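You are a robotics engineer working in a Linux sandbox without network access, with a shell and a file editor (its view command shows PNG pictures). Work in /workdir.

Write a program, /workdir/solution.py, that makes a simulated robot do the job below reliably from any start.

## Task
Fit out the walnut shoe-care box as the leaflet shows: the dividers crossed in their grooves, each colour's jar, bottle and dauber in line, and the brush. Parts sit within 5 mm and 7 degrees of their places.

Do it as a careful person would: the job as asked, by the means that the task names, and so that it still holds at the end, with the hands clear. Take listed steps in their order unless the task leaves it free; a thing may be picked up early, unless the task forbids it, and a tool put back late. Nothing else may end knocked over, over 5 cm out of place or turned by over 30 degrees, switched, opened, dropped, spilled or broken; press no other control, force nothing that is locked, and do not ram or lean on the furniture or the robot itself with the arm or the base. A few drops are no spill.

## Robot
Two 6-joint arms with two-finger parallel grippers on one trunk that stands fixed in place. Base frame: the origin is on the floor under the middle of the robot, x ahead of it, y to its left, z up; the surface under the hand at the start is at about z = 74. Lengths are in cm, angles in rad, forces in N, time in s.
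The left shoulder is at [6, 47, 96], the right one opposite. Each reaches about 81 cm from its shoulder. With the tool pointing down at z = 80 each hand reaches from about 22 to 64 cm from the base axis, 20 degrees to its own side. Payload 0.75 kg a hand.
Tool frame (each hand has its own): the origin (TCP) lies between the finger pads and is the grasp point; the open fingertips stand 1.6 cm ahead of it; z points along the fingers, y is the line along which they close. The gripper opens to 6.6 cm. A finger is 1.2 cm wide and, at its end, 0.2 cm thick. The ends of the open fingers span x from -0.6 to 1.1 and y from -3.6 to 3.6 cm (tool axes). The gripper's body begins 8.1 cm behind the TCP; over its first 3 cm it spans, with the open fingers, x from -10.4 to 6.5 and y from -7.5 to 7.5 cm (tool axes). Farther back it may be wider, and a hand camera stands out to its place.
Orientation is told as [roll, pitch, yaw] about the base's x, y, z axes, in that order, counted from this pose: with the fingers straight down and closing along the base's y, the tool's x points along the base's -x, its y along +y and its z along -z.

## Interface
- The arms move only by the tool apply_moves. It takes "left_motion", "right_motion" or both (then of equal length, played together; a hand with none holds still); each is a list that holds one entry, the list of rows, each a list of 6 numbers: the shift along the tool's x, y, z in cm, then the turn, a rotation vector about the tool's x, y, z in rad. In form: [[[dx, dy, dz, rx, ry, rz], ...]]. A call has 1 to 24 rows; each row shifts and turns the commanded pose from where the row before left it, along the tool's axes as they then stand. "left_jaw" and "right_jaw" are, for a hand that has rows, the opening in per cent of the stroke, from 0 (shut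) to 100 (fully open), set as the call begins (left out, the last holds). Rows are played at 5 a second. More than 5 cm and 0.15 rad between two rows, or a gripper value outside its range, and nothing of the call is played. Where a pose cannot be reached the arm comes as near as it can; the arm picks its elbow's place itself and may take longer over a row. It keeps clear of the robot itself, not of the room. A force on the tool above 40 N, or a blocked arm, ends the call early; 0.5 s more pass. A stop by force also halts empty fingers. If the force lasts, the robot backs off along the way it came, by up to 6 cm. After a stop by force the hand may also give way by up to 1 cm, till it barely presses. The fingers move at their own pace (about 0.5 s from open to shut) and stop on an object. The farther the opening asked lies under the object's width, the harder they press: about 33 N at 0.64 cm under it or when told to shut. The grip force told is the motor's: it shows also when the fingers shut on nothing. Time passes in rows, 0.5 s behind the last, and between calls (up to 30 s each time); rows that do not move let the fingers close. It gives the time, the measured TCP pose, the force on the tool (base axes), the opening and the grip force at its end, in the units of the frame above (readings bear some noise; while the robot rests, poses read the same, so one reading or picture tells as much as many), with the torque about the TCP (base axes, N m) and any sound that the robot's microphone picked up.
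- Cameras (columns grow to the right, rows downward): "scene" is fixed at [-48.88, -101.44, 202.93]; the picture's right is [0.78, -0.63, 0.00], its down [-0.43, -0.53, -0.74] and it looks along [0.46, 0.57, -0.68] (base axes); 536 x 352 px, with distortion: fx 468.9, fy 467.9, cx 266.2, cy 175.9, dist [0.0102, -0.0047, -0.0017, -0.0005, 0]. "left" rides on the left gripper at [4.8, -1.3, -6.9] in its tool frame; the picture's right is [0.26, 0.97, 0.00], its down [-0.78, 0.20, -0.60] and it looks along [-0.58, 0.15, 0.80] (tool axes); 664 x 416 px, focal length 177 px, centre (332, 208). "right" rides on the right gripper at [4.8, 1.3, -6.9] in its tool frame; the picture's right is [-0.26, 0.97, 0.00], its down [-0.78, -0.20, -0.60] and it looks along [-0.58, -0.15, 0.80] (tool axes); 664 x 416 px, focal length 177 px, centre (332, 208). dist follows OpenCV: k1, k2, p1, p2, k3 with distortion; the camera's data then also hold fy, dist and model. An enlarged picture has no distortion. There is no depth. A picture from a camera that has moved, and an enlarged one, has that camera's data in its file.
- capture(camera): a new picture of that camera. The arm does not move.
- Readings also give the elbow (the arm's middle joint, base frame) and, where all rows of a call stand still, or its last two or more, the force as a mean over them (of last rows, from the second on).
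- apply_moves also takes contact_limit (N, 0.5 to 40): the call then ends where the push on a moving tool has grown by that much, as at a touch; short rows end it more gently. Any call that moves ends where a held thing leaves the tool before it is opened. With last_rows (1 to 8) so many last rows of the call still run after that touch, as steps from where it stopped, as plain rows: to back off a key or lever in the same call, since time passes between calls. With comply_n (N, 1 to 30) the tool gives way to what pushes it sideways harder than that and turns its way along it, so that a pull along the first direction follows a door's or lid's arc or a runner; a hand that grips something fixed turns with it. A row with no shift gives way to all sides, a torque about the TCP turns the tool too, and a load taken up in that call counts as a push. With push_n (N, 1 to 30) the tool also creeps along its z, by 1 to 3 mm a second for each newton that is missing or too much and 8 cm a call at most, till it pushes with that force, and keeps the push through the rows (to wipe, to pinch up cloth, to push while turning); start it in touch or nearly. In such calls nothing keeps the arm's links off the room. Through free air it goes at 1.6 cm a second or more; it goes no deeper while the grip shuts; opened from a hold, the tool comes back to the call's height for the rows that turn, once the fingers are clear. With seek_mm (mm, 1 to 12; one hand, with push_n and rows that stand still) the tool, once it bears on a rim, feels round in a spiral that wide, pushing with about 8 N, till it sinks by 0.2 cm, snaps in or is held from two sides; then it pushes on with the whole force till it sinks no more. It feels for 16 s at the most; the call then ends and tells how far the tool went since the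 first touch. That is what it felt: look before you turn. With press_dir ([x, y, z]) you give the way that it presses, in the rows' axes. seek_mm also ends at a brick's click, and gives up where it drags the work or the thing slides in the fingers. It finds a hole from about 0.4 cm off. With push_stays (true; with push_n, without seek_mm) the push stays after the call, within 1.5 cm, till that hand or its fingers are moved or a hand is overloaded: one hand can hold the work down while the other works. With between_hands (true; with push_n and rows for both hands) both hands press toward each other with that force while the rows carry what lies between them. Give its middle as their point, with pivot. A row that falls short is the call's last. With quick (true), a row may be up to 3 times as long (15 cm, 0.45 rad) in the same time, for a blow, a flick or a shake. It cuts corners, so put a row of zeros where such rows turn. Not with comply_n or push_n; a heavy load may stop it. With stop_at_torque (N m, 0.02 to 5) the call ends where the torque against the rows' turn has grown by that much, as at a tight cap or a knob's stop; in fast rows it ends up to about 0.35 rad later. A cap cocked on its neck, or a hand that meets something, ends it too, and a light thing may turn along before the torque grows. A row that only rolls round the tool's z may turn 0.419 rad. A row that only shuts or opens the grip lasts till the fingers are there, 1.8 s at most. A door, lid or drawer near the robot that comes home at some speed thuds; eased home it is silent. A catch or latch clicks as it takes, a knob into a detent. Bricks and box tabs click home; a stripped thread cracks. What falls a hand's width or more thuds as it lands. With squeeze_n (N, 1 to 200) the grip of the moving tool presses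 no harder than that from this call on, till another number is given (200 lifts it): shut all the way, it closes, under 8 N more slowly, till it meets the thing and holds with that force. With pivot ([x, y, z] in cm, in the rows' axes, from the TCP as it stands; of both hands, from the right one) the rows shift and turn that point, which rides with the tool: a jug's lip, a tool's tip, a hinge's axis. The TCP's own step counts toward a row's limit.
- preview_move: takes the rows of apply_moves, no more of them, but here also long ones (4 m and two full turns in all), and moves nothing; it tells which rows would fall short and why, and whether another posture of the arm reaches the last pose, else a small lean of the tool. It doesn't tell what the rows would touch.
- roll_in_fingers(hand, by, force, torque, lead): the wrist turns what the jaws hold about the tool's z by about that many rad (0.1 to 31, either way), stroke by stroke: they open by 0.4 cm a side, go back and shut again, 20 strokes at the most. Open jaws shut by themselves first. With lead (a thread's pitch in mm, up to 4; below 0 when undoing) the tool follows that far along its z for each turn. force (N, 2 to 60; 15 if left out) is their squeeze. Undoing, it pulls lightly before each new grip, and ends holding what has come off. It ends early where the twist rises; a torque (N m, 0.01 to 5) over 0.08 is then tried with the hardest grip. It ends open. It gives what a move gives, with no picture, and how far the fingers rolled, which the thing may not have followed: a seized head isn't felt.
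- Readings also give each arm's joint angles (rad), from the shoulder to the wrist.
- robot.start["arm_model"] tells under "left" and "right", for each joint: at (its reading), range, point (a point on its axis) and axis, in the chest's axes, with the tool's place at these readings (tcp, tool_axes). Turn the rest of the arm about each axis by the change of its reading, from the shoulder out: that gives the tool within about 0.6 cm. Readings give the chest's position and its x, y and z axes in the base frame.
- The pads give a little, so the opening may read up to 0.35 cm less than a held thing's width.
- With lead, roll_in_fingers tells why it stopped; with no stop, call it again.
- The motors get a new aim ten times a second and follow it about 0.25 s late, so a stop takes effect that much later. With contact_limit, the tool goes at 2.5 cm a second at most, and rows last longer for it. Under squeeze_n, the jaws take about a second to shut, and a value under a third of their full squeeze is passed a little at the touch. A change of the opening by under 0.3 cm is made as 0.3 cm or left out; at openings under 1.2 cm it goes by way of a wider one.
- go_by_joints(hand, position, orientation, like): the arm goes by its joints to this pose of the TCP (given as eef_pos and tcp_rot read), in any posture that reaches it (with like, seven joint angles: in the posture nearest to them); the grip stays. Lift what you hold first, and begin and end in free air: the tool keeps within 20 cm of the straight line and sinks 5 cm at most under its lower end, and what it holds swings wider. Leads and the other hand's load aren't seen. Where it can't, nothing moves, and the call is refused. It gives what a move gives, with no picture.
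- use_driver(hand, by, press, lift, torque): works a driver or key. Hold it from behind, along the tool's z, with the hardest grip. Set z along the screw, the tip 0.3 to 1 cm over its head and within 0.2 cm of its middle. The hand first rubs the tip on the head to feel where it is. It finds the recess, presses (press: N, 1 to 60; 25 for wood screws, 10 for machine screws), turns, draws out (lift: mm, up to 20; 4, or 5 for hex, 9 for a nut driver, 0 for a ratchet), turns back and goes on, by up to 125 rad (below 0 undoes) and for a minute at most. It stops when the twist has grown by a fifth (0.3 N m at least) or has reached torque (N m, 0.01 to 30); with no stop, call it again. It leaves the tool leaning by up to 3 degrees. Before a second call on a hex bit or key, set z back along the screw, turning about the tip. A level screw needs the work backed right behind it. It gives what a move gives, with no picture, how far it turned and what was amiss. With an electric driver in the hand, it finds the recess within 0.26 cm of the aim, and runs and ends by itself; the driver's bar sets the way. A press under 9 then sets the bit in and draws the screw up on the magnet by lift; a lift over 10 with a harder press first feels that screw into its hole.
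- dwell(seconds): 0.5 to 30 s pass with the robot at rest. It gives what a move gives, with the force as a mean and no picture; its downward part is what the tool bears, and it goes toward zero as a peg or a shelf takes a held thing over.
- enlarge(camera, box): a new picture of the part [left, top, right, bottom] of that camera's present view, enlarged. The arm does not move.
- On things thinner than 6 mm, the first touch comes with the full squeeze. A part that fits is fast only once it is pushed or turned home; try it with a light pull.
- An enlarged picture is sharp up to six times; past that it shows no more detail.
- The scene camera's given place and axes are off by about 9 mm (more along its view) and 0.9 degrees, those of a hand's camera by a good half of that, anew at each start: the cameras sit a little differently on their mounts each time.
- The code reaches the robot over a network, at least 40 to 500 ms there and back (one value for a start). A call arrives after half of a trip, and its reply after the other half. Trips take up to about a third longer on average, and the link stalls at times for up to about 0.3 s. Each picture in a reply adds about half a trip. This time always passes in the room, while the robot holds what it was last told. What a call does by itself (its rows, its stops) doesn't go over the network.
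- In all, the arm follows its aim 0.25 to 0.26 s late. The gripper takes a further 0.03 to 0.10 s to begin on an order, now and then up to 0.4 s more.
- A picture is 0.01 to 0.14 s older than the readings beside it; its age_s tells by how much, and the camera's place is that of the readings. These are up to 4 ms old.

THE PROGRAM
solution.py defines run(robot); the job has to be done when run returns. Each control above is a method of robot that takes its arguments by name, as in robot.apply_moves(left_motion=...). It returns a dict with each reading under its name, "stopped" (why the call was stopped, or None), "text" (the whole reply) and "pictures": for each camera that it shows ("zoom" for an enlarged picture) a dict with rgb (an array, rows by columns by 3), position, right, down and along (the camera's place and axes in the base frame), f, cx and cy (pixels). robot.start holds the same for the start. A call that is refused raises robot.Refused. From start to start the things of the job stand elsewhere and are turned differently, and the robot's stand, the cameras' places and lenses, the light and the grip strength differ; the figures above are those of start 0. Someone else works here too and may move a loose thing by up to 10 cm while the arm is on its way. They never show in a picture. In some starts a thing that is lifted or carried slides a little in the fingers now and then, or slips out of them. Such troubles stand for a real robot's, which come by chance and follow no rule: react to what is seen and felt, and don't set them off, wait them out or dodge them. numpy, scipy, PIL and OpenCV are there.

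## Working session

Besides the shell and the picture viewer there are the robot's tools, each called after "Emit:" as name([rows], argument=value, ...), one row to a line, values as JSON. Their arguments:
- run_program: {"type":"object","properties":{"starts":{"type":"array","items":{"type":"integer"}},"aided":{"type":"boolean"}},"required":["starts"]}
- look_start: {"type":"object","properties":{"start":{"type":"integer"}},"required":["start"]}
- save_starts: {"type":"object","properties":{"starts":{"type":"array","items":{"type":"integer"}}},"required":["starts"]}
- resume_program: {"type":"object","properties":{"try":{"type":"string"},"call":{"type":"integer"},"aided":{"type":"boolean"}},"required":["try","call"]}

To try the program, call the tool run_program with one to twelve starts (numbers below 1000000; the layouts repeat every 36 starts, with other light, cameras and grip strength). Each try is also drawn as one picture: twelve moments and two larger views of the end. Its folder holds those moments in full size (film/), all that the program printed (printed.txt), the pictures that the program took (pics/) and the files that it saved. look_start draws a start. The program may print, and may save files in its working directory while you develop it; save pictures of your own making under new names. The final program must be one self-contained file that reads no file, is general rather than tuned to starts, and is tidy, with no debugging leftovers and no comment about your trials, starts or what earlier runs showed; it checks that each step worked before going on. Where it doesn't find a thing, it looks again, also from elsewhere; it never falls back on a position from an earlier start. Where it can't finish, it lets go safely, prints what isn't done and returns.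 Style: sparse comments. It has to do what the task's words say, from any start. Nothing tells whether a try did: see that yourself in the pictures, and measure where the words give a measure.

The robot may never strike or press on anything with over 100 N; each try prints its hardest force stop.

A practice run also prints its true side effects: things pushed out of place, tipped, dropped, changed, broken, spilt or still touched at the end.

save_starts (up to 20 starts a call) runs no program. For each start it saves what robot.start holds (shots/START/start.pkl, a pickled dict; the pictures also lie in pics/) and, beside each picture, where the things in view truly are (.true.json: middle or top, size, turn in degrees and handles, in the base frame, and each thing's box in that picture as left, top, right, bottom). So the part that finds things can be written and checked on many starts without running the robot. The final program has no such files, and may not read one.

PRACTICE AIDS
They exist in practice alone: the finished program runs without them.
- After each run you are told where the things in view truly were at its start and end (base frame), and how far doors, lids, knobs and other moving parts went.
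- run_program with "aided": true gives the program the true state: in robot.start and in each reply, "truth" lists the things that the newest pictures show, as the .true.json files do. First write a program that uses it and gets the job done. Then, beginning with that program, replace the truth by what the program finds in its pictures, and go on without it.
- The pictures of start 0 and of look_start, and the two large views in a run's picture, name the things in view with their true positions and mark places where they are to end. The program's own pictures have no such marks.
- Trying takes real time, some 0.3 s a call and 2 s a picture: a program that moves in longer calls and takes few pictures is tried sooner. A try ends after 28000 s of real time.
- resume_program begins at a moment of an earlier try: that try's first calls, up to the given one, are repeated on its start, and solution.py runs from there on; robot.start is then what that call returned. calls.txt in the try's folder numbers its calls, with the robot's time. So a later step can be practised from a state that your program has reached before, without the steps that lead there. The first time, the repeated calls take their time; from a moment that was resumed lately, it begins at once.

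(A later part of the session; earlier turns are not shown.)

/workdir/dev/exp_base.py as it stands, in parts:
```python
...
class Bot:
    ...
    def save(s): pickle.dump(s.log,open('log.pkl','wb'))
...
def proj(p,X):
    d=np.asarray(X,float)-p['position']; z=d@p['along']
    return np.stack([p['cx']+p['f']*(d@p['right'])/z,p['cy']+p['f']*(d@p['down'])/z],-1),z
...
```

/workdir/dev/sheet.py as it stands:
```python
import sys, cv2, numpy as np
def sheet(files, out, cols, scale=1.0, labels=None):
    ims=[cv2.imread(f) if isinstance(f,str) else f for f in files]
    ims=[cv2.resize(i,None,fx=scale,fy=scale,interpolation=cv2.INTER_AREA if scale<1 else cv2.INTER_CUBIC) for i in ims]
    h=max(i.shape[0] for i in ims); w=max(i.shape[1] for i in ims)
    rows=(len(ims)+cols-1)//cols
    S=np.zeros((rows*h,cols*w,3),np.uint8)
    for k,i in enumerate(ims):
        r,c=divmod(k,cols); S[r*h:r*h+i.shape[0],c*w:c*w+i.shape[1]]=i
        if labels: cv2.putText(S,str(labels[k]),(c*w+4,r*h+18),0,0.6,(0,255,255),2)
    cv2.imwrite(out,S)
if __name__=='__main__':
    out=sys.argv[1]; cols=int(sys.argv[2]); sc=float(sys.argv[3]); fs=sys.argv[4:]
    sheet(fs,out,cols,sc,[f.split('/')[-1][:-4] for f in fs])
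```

View /workdir/view/a.png

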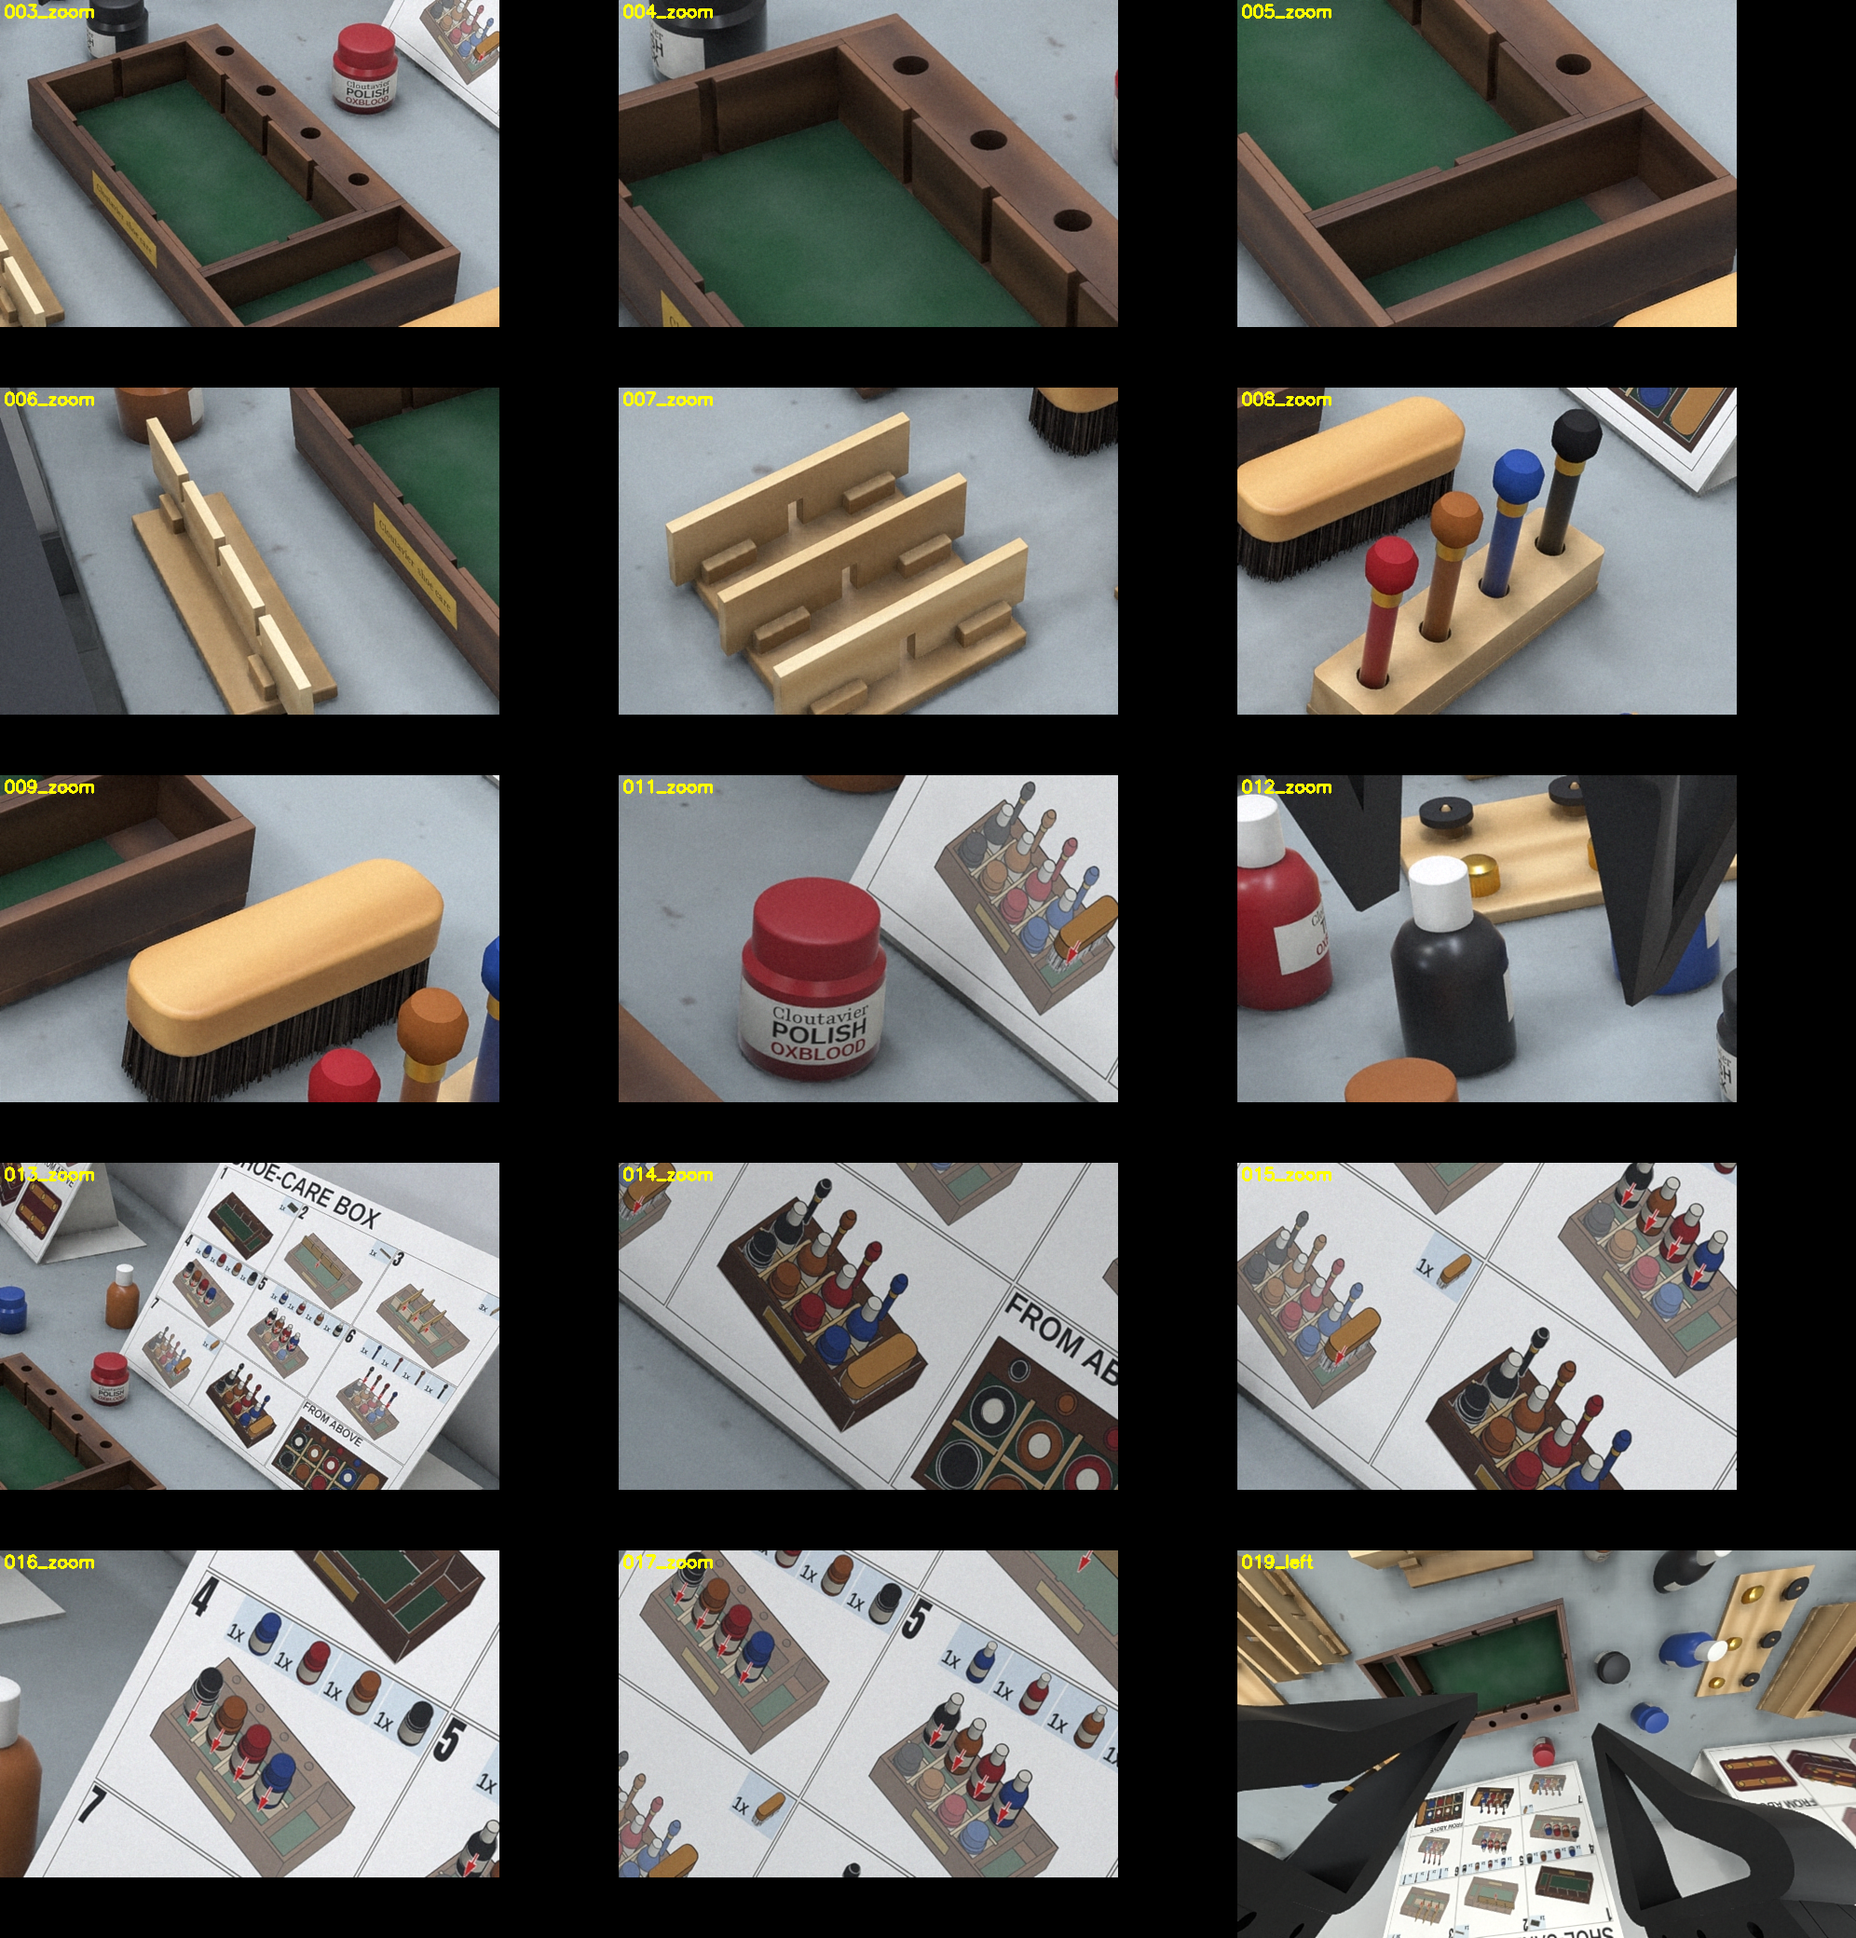

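View /workdir/view/b.png

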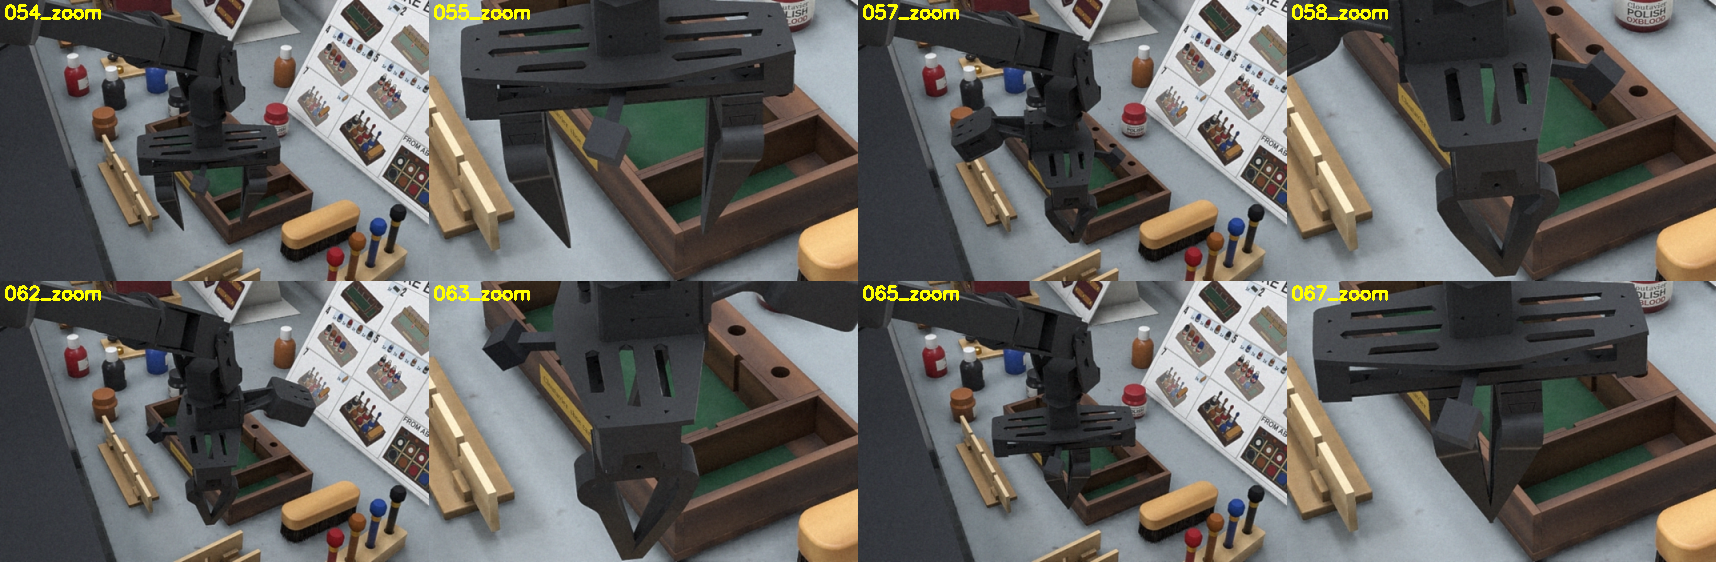

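```bash
cd /workdir; d=runs/008_start1; ls $d/pics/*.png | tail -n +18 | head -22 | xargs -n1 basename | tr '\n' ' '; python3 dev/sheet.py view/a.png 4 0.7 $(ls $d/pics/*.png | tail -n +19 | head -20)
```

```text
019_left.png 020_zoom.png 021_zoom.png 024_left.png 025_zoom.png 026_zoom.png 028_left.png 029_zoom.png 030_zoom.png 033_left.png 034_zoom.png 035_zoom.png 039_right.png 040_zoom.png 042_right.png 043_zoom.png 046_right.png 047_zoom.png 049_right.png 050_zoom.png 051_zoom.png 054_zoom.png 
```

View /workdir/view/a.png

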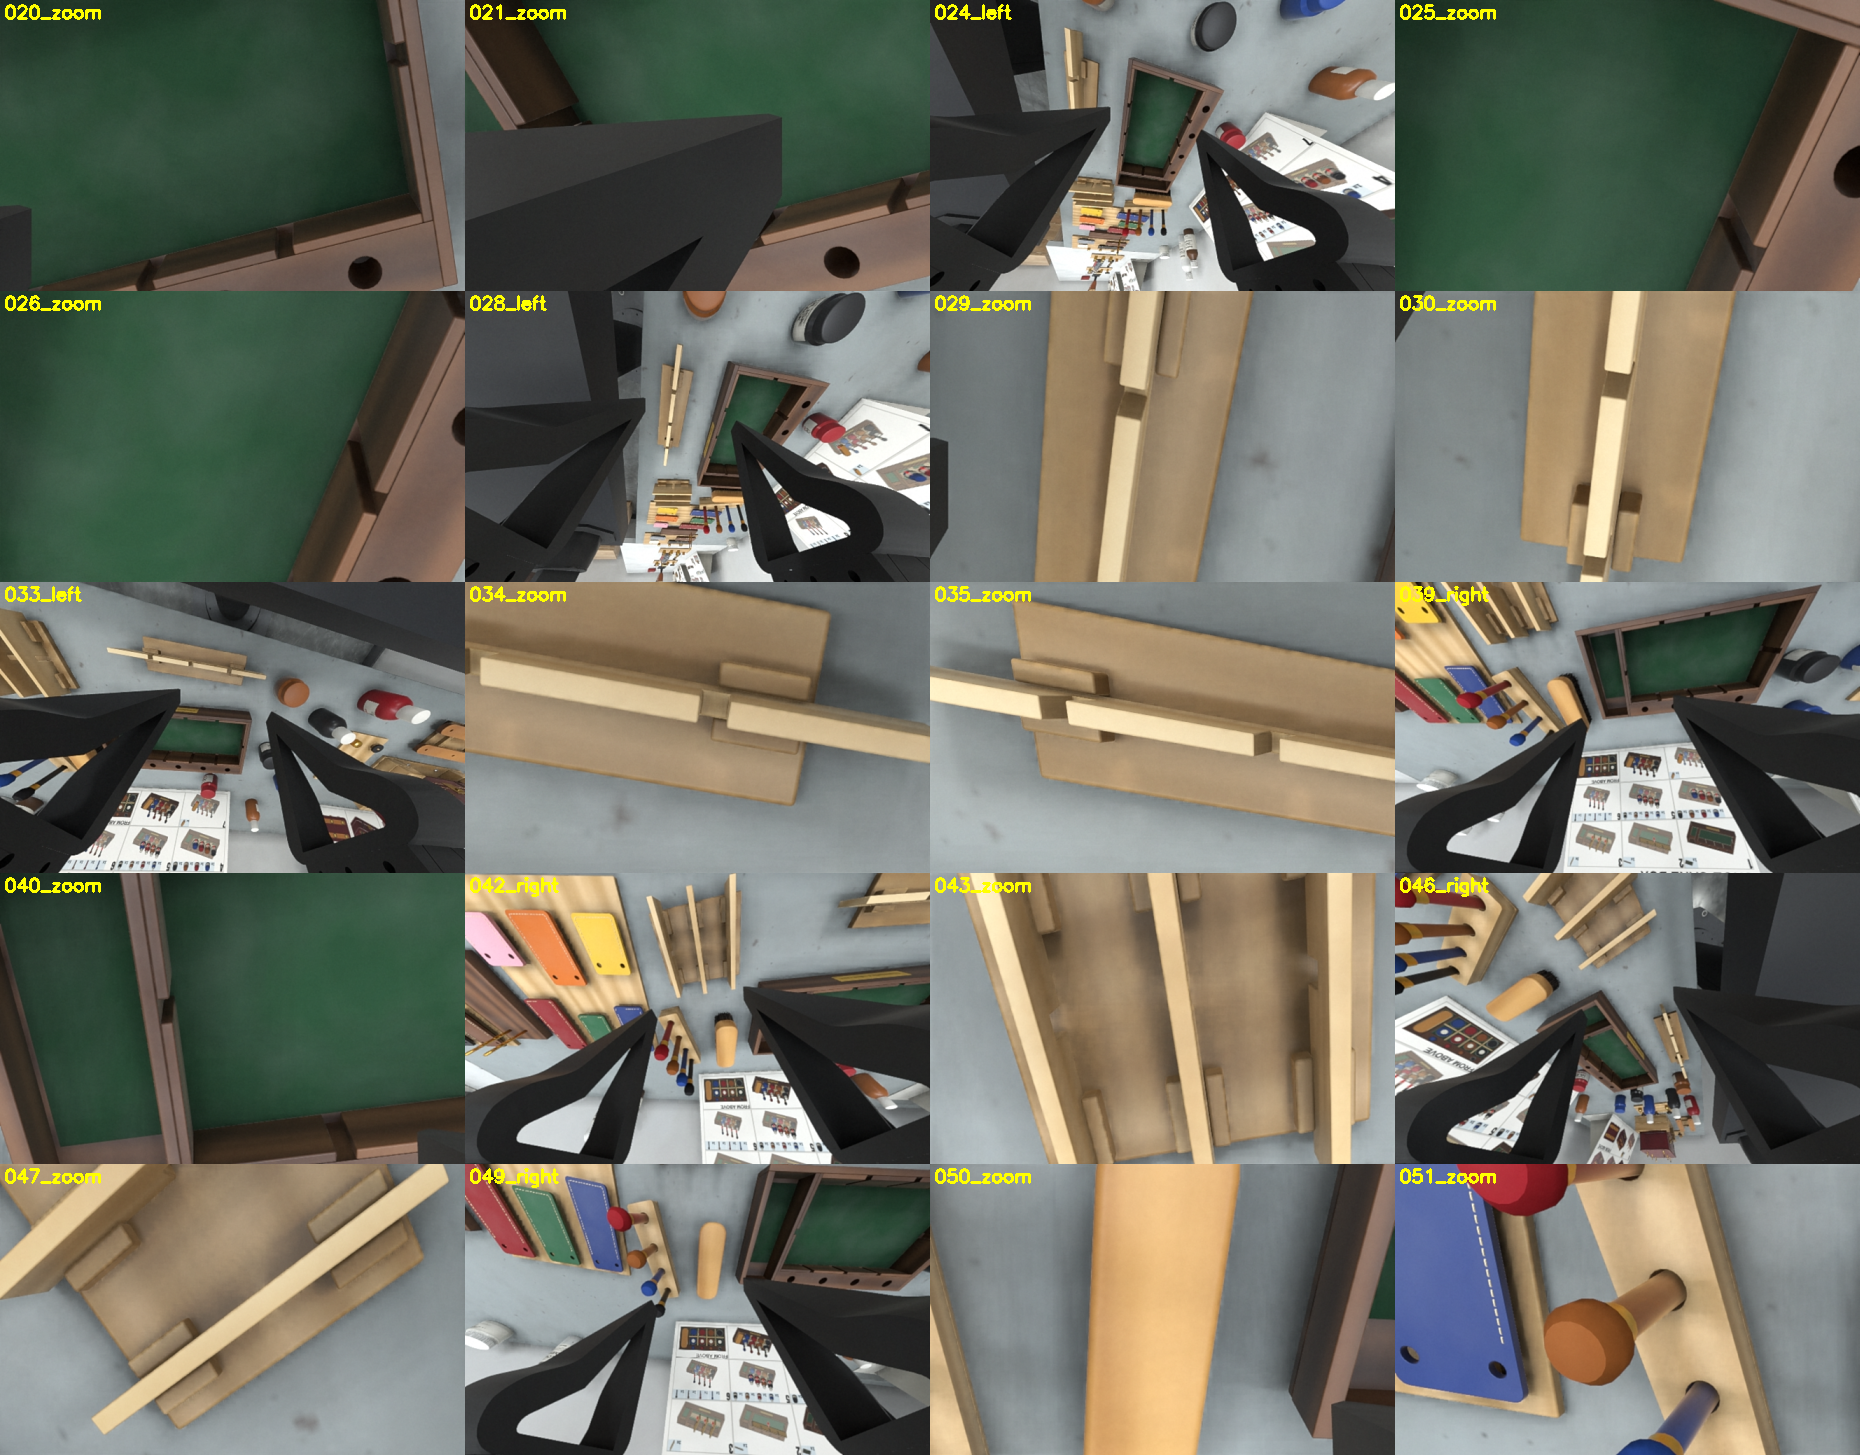

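```bash
cd /workdir; cat > dev/meas.py <<'E'
import pickle, numpy as np, cv2, sys
from scipy.spatial.transform import Rotation as Rot
from scipy.optimize import least_squares
np.set_printoptions(suppress=True,precision=3,linewidth=180)
def pose(p,R=np.eye(3)):
    T=np.eye(4);T[:3,:3]=R;T[:3,3]=p;return T
def camT(p): return pose(p['position'],Rot.from_matrix(np.array([p['right'],p['down'],p['along']]).T).as_matrix())
def planar(x,y,z,deg): return pose([x,y,z],Rot.from_euler('z',deg,degrees=True).as_matrix())
def delta(v): return pose(v[:3],Rot.from_rotvec(v[3:6]).as_matrix())
def prj(p,Tco,X):
    c=np.asarray(X,float)@Tco[:3,:3].T+Tco[:3,3]
    return np.stack([p['cx']+p['f']*c[...,0]/c[...,2],p['cy']+p['f']*c[...,1]/c[...,2]],-1)
def rect(p,Tco,o,a,b,ra,rb,s=50,grid=True,gain=1.0):
    A,B=np.meshgrid(np.arange(ra[0],ra[1],1/s),np.arange(rb[1],rb[0],-1/s))
    X=np.array(o)+A[...,None]*np.array(a)+B[...,None]*np.array(b)
    u=prj(p,Tco,X).astype(np.float32)
    im=cv2.remap(np.ascontiguousarray(p['rgb'][...,::-1]),u[...,0],u[...,1],cv2.INTER_CUBIC)
    im=np.clip(im*gain,0,255).astype(np.uint8)
    if grid:
        for v in range(int(np.ceil(ra[0])),int(ra[1])+1):
            for w in range(int(np.ceil(rb[0])),int(rb[1])+1):
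                x=int(round((v-ra[0])*s));y=int(round((rb[1]-w)*s))
                cv2.drawMarker(im,(x,y),(0,255,255),cv2.MARKER_CROSS,5,1)
            cv2.putText(im,str(v),(int((v-ra[0])*s)-6,12),0,.4,(0,255,255),1)
        for w in range(int(np.ceil(rb[0])),int(rb[1])+1): cv2.putText(im,str(w),(0,int((rb[1]-w)*s)+4),0,.4,(0,255,255),1)
    return im
def edge_obs(p,Tco,P,Q,rng,step=0.4):
    "match points of the segment P-Q to the strongest colour edge"
    P=np.array(P,float);Q=np.array(Q,float);n=max(2,int(np.linalg.norm(Q-P)/step)); t=(np.arange(n)+.5)/n
    X=P+t[:,None]*(Q-P); u=prj(p,Tco,X); d=prj(p,Tco,X+.01*(Q-P))-u; d/=np.linalg.norm(d,axis=1)[:,None]; nn=d[:,::-1]*[1,-1]
    if 'F' not in p: p['F']=cv2.GaussianBlur(np.log(p['rgb'].astype(np.float32)+15),(0,0),.8)
    s=np.arange(-rng,rng+.1,.5)
    pr=sum(cv2.remap(p['F'],*[(u[:,k,None]+nn[:,k,None]*s+d[:,k,None]*w).astype(np.float32) for k in (0,1)],cv2.INTER_LINEAR) for w in(-2,-1,0,1,2))/5
    g=np.linalg.norm(pr[:,2:]-pr[:,:-2],axis=2); k=g[:,1:-1].argmax(1)+1; i=np.arange(n)
    a,b,c=g[i,k-1],g[i,k],g[i,k+1]; off=s[k+1]+.5*np.clip(.5*(a-c)/(a-2*b+c-1e-9),-1,1)
    H,W=p['rgb'].shape[:2]
    ok=(u[:,0]>rng+3)&(u[:,0]<W-rng-3)&(u[:,1]>rng+3)&(u[:,1]<H-rng-3)&(b>.05)&((X@Tco[2,:3]+Tco[2,3])>1)
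    return t[ok],(u+nn*off[:,None])[ok],nn[ok]
E
cat > dev/m1.py <<'E'
from meas import *
L=pickle.load(open('../runs/008_start1/log.pkl','rb'))
for i,l in enumerate(L): print(i,l['cam'],l['box'],end='; ')
B=planar(42.5,-3.6,74,8)
p=L[0]['pic']; T=np.linalg.inv(camT(p))@B
a,b,h=7.6,15.05,4.4
X=np.array([[-a,b,h],[a,b,h],[a,-b,h],[-a,b,0],[a,-b,0]])
print(prj(p,T,X))
U=np.array([[29,79],[219,25],[465,255],[32,126],[461,304]])*1992/1877
r=least_squares(lambda v:np.r_[(prj(p,T@delta(v),X)-U).ravel(),v[3:]*50],np.zeros(6)); T=T@delta(r.x); print(r.x,r.fun)
segs=[([-a,b,h],[a-4,b,h]),([a,b,h],[a,-b,h]),([-a,b,0],[-a,-b,0]),([-a,b,0],[-a,b,h]),([a,-b,0],[a,-b,h]),([-a,-b,0],[a,-b,0]),([-a,b,h],[-a,-b,h]),([-a,-b,h],[a,-b,h])]
for rng in (6,4,3):
    obs=[(L[k]['pic'],np.array(P)+t[:,None]*(np.array(Q)-P),u,n) for k in (0,1,2,3,6) for P,Q in segs for t,u,n in [edge_obs(L[k]['pic'],T,P,Q,rng)] if len(t)]
    r=least_squares(lambda v:np.concatenate([((prj(p,T@delta(v),X)-u)*n).sum(1) for p,X,u,n in obs]),np.zeros(6),loss='cauchy',f_scale=.5); T=T@delta(r.x); print(r.x,np.median(abs(r.fun)),len(r.fun))
C=B@np.linalg.inv(T); print(C[:3,3]-p['position'],np.degrees(Rot.from_matrix(C[:3,:3]@camT(p)[:3,:3].T).as_rotvec()))
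np.save('scene1.npy',C)
ims=[rect(L[k]['pic'],T,[0,0,h],[0,-1,0],[1,0,0],(-16,16),(-8.5,8.5),55,gain=1.6) for k in (0,1,2)]
im=ims[0]
for i in ims[1:]: m=cv2.erode((i.sum(2)>0).astype(np.uint8),np.ones((9,9)))>0; im[m]=i[m]
cv2.imwrite('../view/a.png',im)
E
cd dev; python3 m1.py
```

```text
0 scene [193, 115, 345, 215]; 1 scene [214, 120, 295, 173]; 2 scene [241, 158, 332, 218]; 3 scene [133, 140, 250, 217]; 4 scene [207, 231, 329, 311]; 5 scene [310, 196, 443, 283]; 6 scene [284, 182, 381, 246]; 7 scene [278, 108, 346, 153]; 8 scene [142, 80, 222, 132]; 9 scene [248, 24, 506, 193]; 10 scene [337, 125, 424, 182]; 11 scene [324, 101, 404, 154]; 12 scene [314, 57, 391, 108]; 13 scene [334, 75, 417, 130]; 14 left None; 15 left [250, 100, 369, 174]; 16 left [181, 125, 294, 195]; 17 left None; 18 left [300, 122, 394, 180]; 19 left [292, 171, 372, 221]; 20 left None; 21 left [254, 120, 357, 184]; 22 left [252, 173, 338, 227]; 23 left None; 24 left [273, 99, 375, 163]; 25 left [182, 73, 307, 152]; 26 right None; 27 right [285, 93, 410, 171]; 28 right None; 29 right [258, 70, 400, 159]; 30 right None; 31 right [234, 54, 378, 145]; 32 right None; 33 right [291, 99, 414, 176]; 34 right [185, 80, 330, 171]; 35 scene [87, 41, 424, 262]; 36 scene [184, 139, 328, 234]; 37 scene [87, 41, 424, 262]; 38 scene [184, 139, 328, 234]; 39 scene [87, 41, 424, 262]; 40 scene [184, 139, 328, 234]; 41 scene [87, 41, 424, 262]; 42 scene [184, 139, 328, 234]; [[ 50.695  73.044]
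 [256.953  12.978]
 [523.525 259.368]
 [ 55.876 129.191]
 [515.836 319.028]]
[-0.362  2.303 -2.06   0.014  0.024  0.026] [ 0.478 -1.696 -0.634 -1.811  1.809 -2.542  1.033  3.218 -2.657  2.854  0.693  1.201  1.276]
[ 0.075  0.271 -0.107  0.02   0.008  0.008] 0.4609446657876384 673
[-0.009 -0.001  0.014  0.001  0.001 -0.   ] 0.36020775991421067 647
[-0.016 -0.007  0.021  0.001  0.001  0.   ] 0.3258055374838273 633
[-4.354  0.479  3.131] [-1.695 -2.212 -1.936]
```

View /workdir/view/a.png

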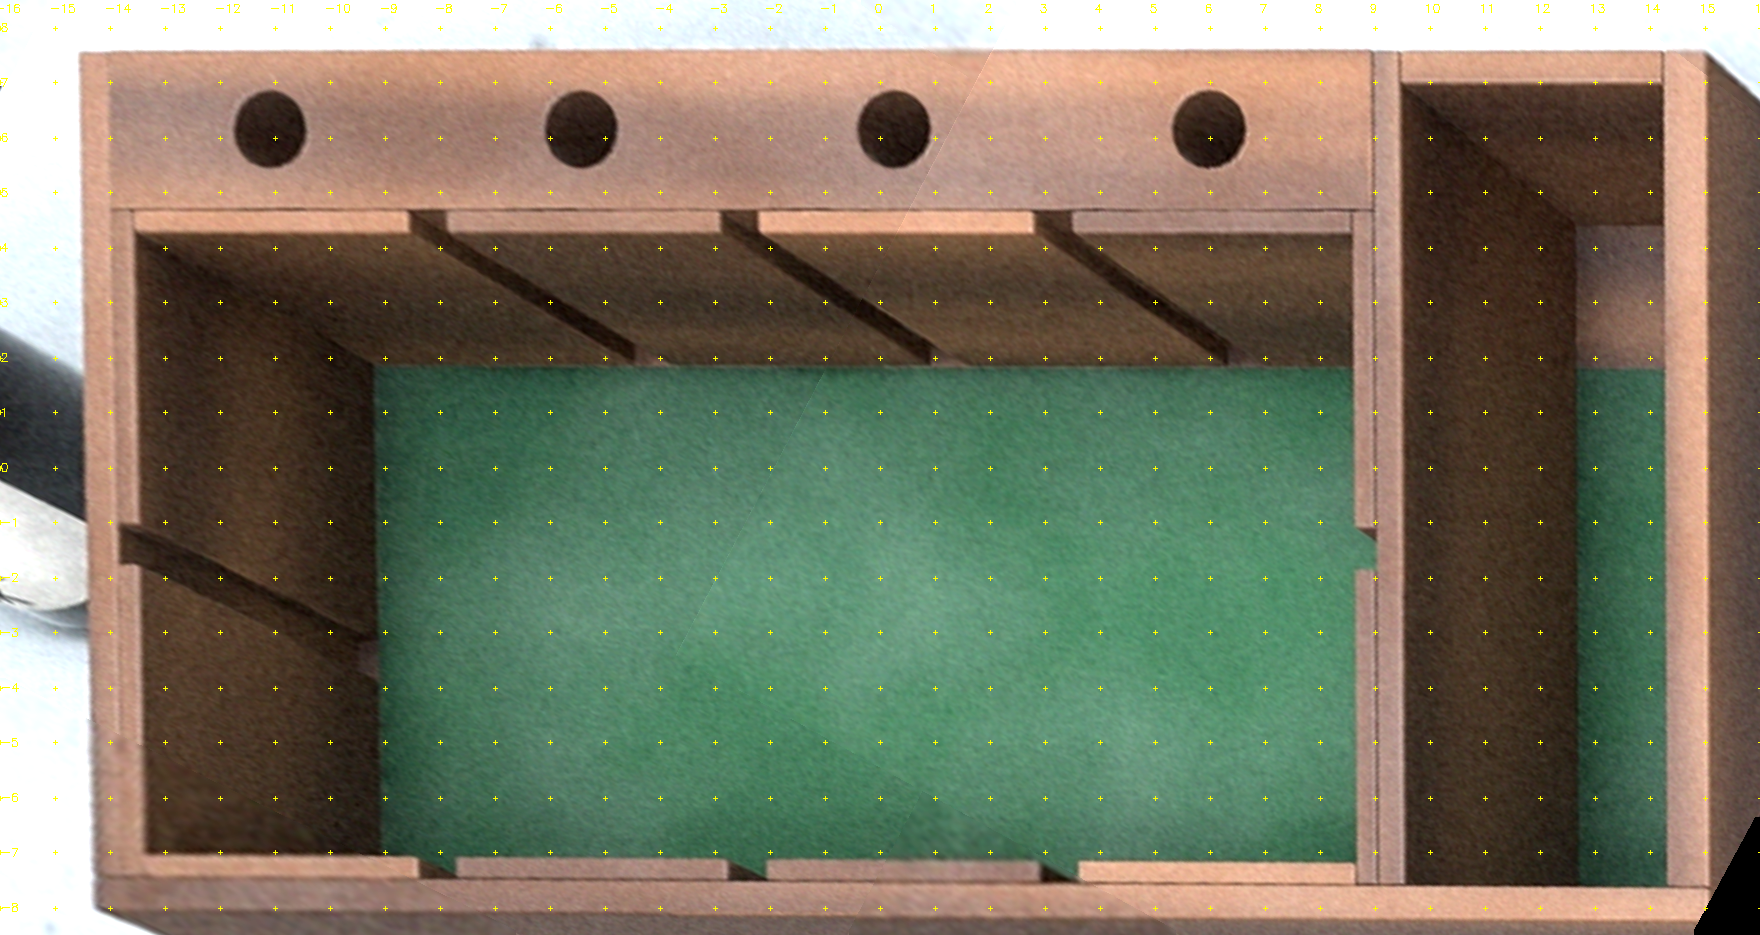

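```bash
cd /workdir; cat > dev/m2.py <<'E'
from meas import *
L=pickle.load(open('../runs/008_start1/log.pkl','rb'))
B=planar(42.5,-3.6,74,8)
P0=dict(a=7.6,b=15.05,h=4.4,yl=14.05,yr=-8.55,xf=-6.6,xb=4.4,p2=-9.55,yb=-14.45,xbf=-7.0,xbb=7.0,fl=.65,hx=6.2,hr=.68,pitch=5.7,yc=2.75,g=.37,gd=.4,xc=-1.1)
def blocks(q):
    a,b,h=q['a'],q['b'],q['h']
    return [([-a,q['yl'],0],[a,b,h]),([-a,-b,0],[a,q['yb'],h]),([-a,q['p2'],0],[a,q['yr'],h]),([-a,q['yr'],0],[q['xf'],b,h]),([q['xb'],q['yr'],0],[a,b,h]),([-a,-b,0],[q['xbf'],q['p2'],h]),([q['xbb'],-b,0],[a,q['p2'],h]),([-a,-b,0],[a,b,q['fl']])]
def segs(q):
    a,b,h=q['a'],q['b'],q['h']; S=[]
    def ring(x0,x1,y0,y1,z):
        c=[[x0,y0,z],[x1,y0,z],[x1,y1,z],[x0,y1,z]]
        return [(c[i],c[(i+1)%4]) for i in range(4)]
    S+=ring(-a,a,-b,b,h)+ring(-a,a,-b,b,0)+ring(q['xf'],q['xb'],q['yr'],q['yl'],h)+ring(q['xf'],q['xb'],q['yr'],q['yl'],q['fl'])+ring(q['xbf'],q['xbb'],q['yb'],q['p2'],h)
    S+=[([-6,q['yb'],q['fl']],[4,q['yb'],q['fl']]),([-6,q['p2'],q['fl']],[4,q['p2'],q['fl']])]
    for k in range(4):
        t=np.linspace(0,2*np.pi,13); c=np.c_[q['hx']+q['hr']*np.cos(t),q['yc']+(k-1.5)*q['pitch']+q['hr']*np.sin(t),0*t+h]
        S+=[(c[i],c[i+1]) for i in range(12)]
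    return [(np.array(x,float),np.array(y,float)) for x,y in S]
def vis(X,T,q):
    c=np.linalg.inv(T)[:3,3]; d=c-X; ok=np.ones(len(X),bool)
    for lo,hi in blocks(q):
        t0=(np.array(lo)+.03-X)/d;t1=(np.array(hi)-.03-X)/d
        a=np.minimum(t0,t1).max(1);b=np.maximum(t0,t1).min(1); ok&=~((a<b)&(b>0))
    return ok
groups=[[0,1,2,3,6],[14,15,16],[17,18,19],[26,27],[32],[20]]
Ts=[np.linalg.inv(camT(L[g[0]]['pic']))@B for g in groups]
p=L[0]['pic'];T=Ts[0]
X=np.array([[-7.6,15.05,4.4],[7.6,15.05,4.4],[7.6,-15.05,4.4]]);U=np.array([[29,79],[219,25],[465,255]])*1992/1877
C=np.linalg.inv(T)
r=least_squares(lambda v:np.r_[(prj(p,np.linalg.inv(C@delta(v)),X)-U).ravel(),v[:3],v[3:]*50],np.zeros(6)); Ts[0]=np.linalg.inv(C@delta(r.x))
def fingers(p,u):
    g=cv2.blur(p['rgb'].astype(np.float32),(9,9)); m=(g.max(2)<75)&(g.max(2)-g.min(2)<7)
    m=cv2.morphologyEx(m.astype(np.uint8),cv2.MORPH_OPEN,np.ones((9,9))); m=cv2.dilate(m,np.ones((15,15)))
    return m[u[:,1].astype(int),u[:,0].astype(int)]>0
def observe(k,T,q,rng):
    p=L[k]['pic'];out=[]
    for j,(P,Q) in enumerate(segs(q)):
        t,u,n=edge_obs(p,T,P,Q,rng,.3)
        if len(t):
            ok=vis(P+t[:,None]*(Q-P),T,q)&~fingers(p,u)
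            if ok.any(): out.append((j,t[ok],u[ok],n[ok]))
    return [np.concatenate([np.full(len(o[1]),o[0]) for o in out])]+[np.concatenate([o[i] for o in out]) for i in(1,2,3)]
def res(k,T,S,o):
    j,t,u,n=o; X=S[j,0]+t[:,None]*(S[j,1]-S[j,0])
    return ((prj(L[k]['pic'],T,X)-u)*n).sum(1)
q=dict(P0)
# coarse pose per group
from scipy.optimize import minimize
for gi,g in enumerate(groups):
    S=np.array(segs(q))
    if gi:
        p=L[g[0]]['pic']; f=p['rgb'].astype(float); green=cv2.GaussianBlur(((f[...,1]>1.25*f[...,0])&(f[...,1]>1.1*f[...,2])).astype(np.float32),(0,0),2); wood=cv2.GaussianBlur(((f[...,0]>1.15*f[...,1])).astype(np.float32),(0,0),2)
        Xg=np.array([[x,y,.65] for x in np.linspace(-6.4,4.2,9) for y in np.linspace(-8.3,13.8,15)]);Xg=Xg[vis(Xg,Ts[gi],q)]
        Xw=np.array([[x,y,4.4] for x in (-7.1,5,7) for y in np.linspace(-14.5,14.5,20)]+[[x,y,4.4] for y in (-14.7,-9,14.5) for x in np.linspace(-7,7,12)])
        smp=lambda m,u:cv2.remap(m,u[None,:,0].astype(np.float32),u[None,:,1].astype(np.float32),1).mean()
        best=max((smp(green,prj(p,delta(np.r_[0,0,0,w])@Ts[gi],Xg))+smp(wood,prj(p,delta(np.r_[0,0,0,w])@Ts[gi],Xw)),tuple(w)) for w in np.mgrid[-.1:.1:.0125,-.1:.1:.0125,-.1:.1:.0125].reshape(3,-1).T)
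        Ts[gi]=delta(np.r_[0,0,0,best[1]])@Ts[gi]
    for rng,ks in ((4,g[:1]),(3,g[:1]),(2,g[:1]),(6,g),(4,g)):
        O={k:observe(k,Ts[gi],q,rng if L[k]['box'] else min(rng,3)) for k in ks}
        r=least_squares(lambda v:np.r_[np.concatenate([res(k,delta(v)@Ts[gi],S,O[k]) for k in ks]),v[:3],v[3:]*30],np.zeros(6),loss='cauchy',f_scale=1); Ts[gi]=delta(r.x)@Ts[gi]
keys=[k for k in P0 if k not in('b','g','gd','xc')]
for rng in (6,5,4,3):
    O={k:observe(k,Ts[gi],q,rng if L[k]['box'] else 2) for gi,g in enumerate(groups) for k in g}
    def F(v):
        qq=dict(q);qq.update({k:q[k]+v[i] for i,k in enumerate(keys)});S=np.array(segs(qq));w=v[len(keys):].reshape(-1,6)
        return np.concatenate([res(k,delta(w[gi])@Ts[gi],S,O[k]) for gi,g in enumerate(groups) for k in g])
    r=least_squares(F,np.zeros(len(keys)+6*len(groups)),loss='cauchy',f_scale=.5,max_nfev=30)
    q.update({k:q[k]+r.x[i] for i,k in enumerate(keys)});Ts=[delta(w)@T for w,T in zip(r.x[len(keys):].reshape(-1,6),Ts)]
    print(np.median(abs(r.fun)),{k:round(float(v),3) for k,v in q.items()})
for g,T in zip(groups,Ts):
    C=B@np.linalg.inv(T);p=L[g[0]]['pic']; print(g,C[:3,3]-p['position'],np.degrees(Rot.from_matrix(C[:3,:3]@camT(p)[:3,:3].T).as_rotvec()))
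pickle.dump((groups,Ts,B),open('m2.pkl','wb'))
ims=[rect(L[k]['pic'],Ts[0],[0,0,4.4],[0,-1,0],[1,0,0],(-16,16),(-8.5,8.5),55,gain=1.6) for k in (0,1,2)]
im=ims[0]
for i in ims[1:]: m=cv2.erode((i.sum(2)>0).astype(np.uint8),np.ones((9,9)))>0; im[m]=i[m]
cv2.imwrite('../view/a.png',im)
E
cd dev; python3 m2.py
```

```text
0.2360651582501946 {'a': 7.581, 'b': 15.05, 'h': 4.093, 'yl': 14.058, 'yr': -8.547, 'xf': -6.596, 'xb': 4.406, 'p2': -9.469, 'yb': -14.26, 'xbf': -6.99, 'xbb': 6.992, 'fl': 0.751, 'hx': 6.204, 'hr': 0.651, 'pitch': 5.795, 'yc': 2.776, 'g': 0.37, 'gd': 0.4, 'xc': -1.1}
0.21789953913249555 {'a': 7.589, 'b': 15.05, 'h': 4.081, 'yl': 14.063, 'yr': -8.55, 'xf': -6.602, 'xb': 4.408, 'p2': -9.462, 'yb': -14.261, 'xbf': -6.999, 'xbb': 6.999, 'fl': 0.763, 'hx': 6.207, 'hr': 0.662, 'pitch': 5.807, 'yc': 2.786, 'g': 0.37, 'gd': 0.4, 'xc': -1.1}
0.2139742585141832 {'a': 7.587, 'b': 15.05, 'h': 4.083, 'yl': 14.065, 'yr': -8.55, 'xf': -6.601, 'xb': 4.407, 'p2': -9.462, 'yb': -14.261, 'xbf': -6.997, 'xbb': 6.996, 'fl': 0.766, 'hx': 6.205, 'hr': 0.661, 'pitch': 5.808, 'yc': 2.787, 'g': 0.37, 'gd': 0.4, 'xc': -1.1}
0.21846044832028746 {'a': 7.588, 'b': 15.05, 'h': 4.086, 'yl': 14.065, 'yr': -8.549, 'xf': -6.602, 'xb': 4.407, 'p2': -9.461, 'yb': -14.26, 'xbf': -6.998, 'xbb': 6.998, 'fl': 0.767, 'hx': 6.208, 'hr': 0.664, 'pitch': 5.806, 'yc': 2.785, 'g': 0.37, 'gd': 0.4, 'xc': -1.1}
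[0, 1, 2, 3, 6] [ 0.255 -0.559  1.145] [-0.213 -0.204 -0.542]
[14, 15, 16] [ 0.186  0.025 -0.979] [-0.216 -1.675  1.465]
[17, 18, 19] [ 0.156 -0.337 -0.883] [-1.006 -1.874  0.732]
[26, 27] [ 0.08 -0.1  -1.05] [-1.086 -1.299  4.549]
[32] [ 0.268 -0.02  -0.954] [-1.801 -0.991  4.731]
[20] [ 0.098 -0.599 -0.836] [-1.095 -1.871  0.592]
```

View /workdir/view/a.png

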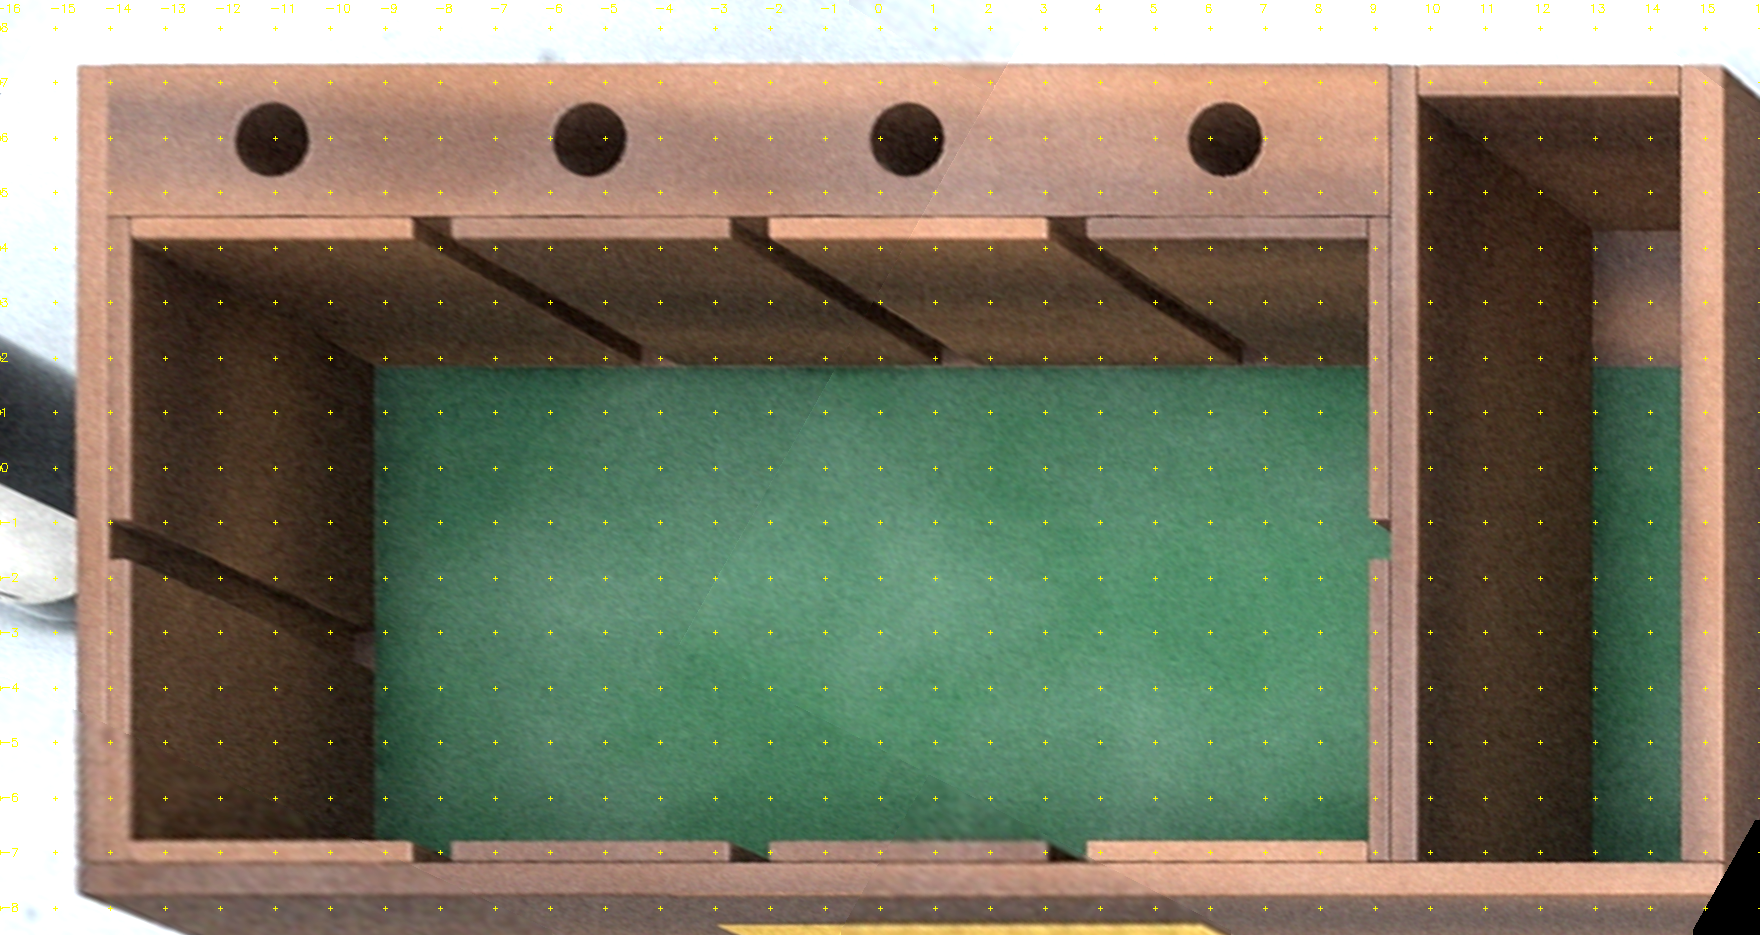

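```bash
cd /workdir; cat > dev/m3.py <<'E'
from meas import *
from sheet import sheet
L=pickle.load(open('../runs/008_start1/log.pkl','rb'))
groups,Ts,B=pickle.load(open('m2.pkl','rb'))
Tw=Ts[0]@pose([0,0,-.3])@np.linalg.inv(B)
np.save('Tw.npy',Tw)
cam=np.linalg.inv(Tw)[:3,3]
def lathe(k,xy,z0,prof,crop):
    p=L[k]['pic']; s=2; im=cv2.resize(np.ascontiguousarray(p['rgb'][...,::-1]),None,fx=s,fy=s,interpolation=cv2.INTER_CUBIC)
    t=np.linspace(0,2*np.pi,50)
    for r,z in prof:
        u=prj(p,Tw,np.c_[xy[0]+r*np.cos(t),xy[1]+r*np.sin(t),0*t+z0+z])
        for v in u: cv2.circle(im,tuple(((v+.5)*s-.5).round().astype(int)),1,(0,255,255),-1)
    c=(prj(p,Tw,[xy[0],xy[1],z0+prof[-1][1]/2])*s).astype(int)
    return im[max(0,c[1]-crop[1]):c[1]+crop[1],max(0,c[0]-crop[0]):c[0]+crop[0]]
a=lathe(7,[56.8,5.2],74,[(2.3,0),(2.3,3.2),(2.0,3.7),(2.0,5.3)],(230,300))
b=lathe(8,[31.1,25.7],74,[(2.25,0),(2.25,5.),(1.1,6.4),(1.1,8.4)],(230,300))
c=lathe(5,[44.8,-35.2],74.6,[(.6,2.4),(.66,7.6),(1.1,9.3),(.7,10.4)],(230,300))
sheet([a,b,c],'../view/a.png',3)
def side(k,xy,deg,off,ra,rb,s=50):
    d=np.array([np.cos(np.radians(deg)),np.sin(np.radians(deg)),0]);n=np.array([d[1],-d[0],0])
    return rect(L[k]['pic'],Tw,np.r_[xy,74]+off*n,d,[0,0,1],ra,rb,s)
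def top(k,xy,deg,z,ra,rb,s=50):
    d=np.array([np.cos(np.radians(deg)),np.sin(np.radians(deg)),0]);n=np.array([-d[1],d[0],0])
    return rect(L[k]['pic'],Tw,np.r_[xy,74+z],d,n,ra,rb,s)
sheet([side(4,[31.1,-25.8],11,.3,(-8,8),(-1,6)),top(4,[31.9,-29.9],11,.8,(-8,8),(-7,0)),top(3,[26.3,-1.4],-86,4.2,(-13,13),(-5,3),31),top(3,[26.3,-1.4],-86,.8,(-13,13),(-4,4),31),top(5,[50.8,-33.25],18,3,(-9,9),(-4,4),44),side(5,[50.8,-33.25],18,1.8,(-9,9),(-1,7),44),top(6,[48.3,-23],18,4.9,(-8,8),(-4,4),45),side(6,[48.3,-23],18,2,(-8,8),(-1,7),45)],'../view/b.png',2)
E
cd dev; python3 m3.py
```

```text
(no output)
```

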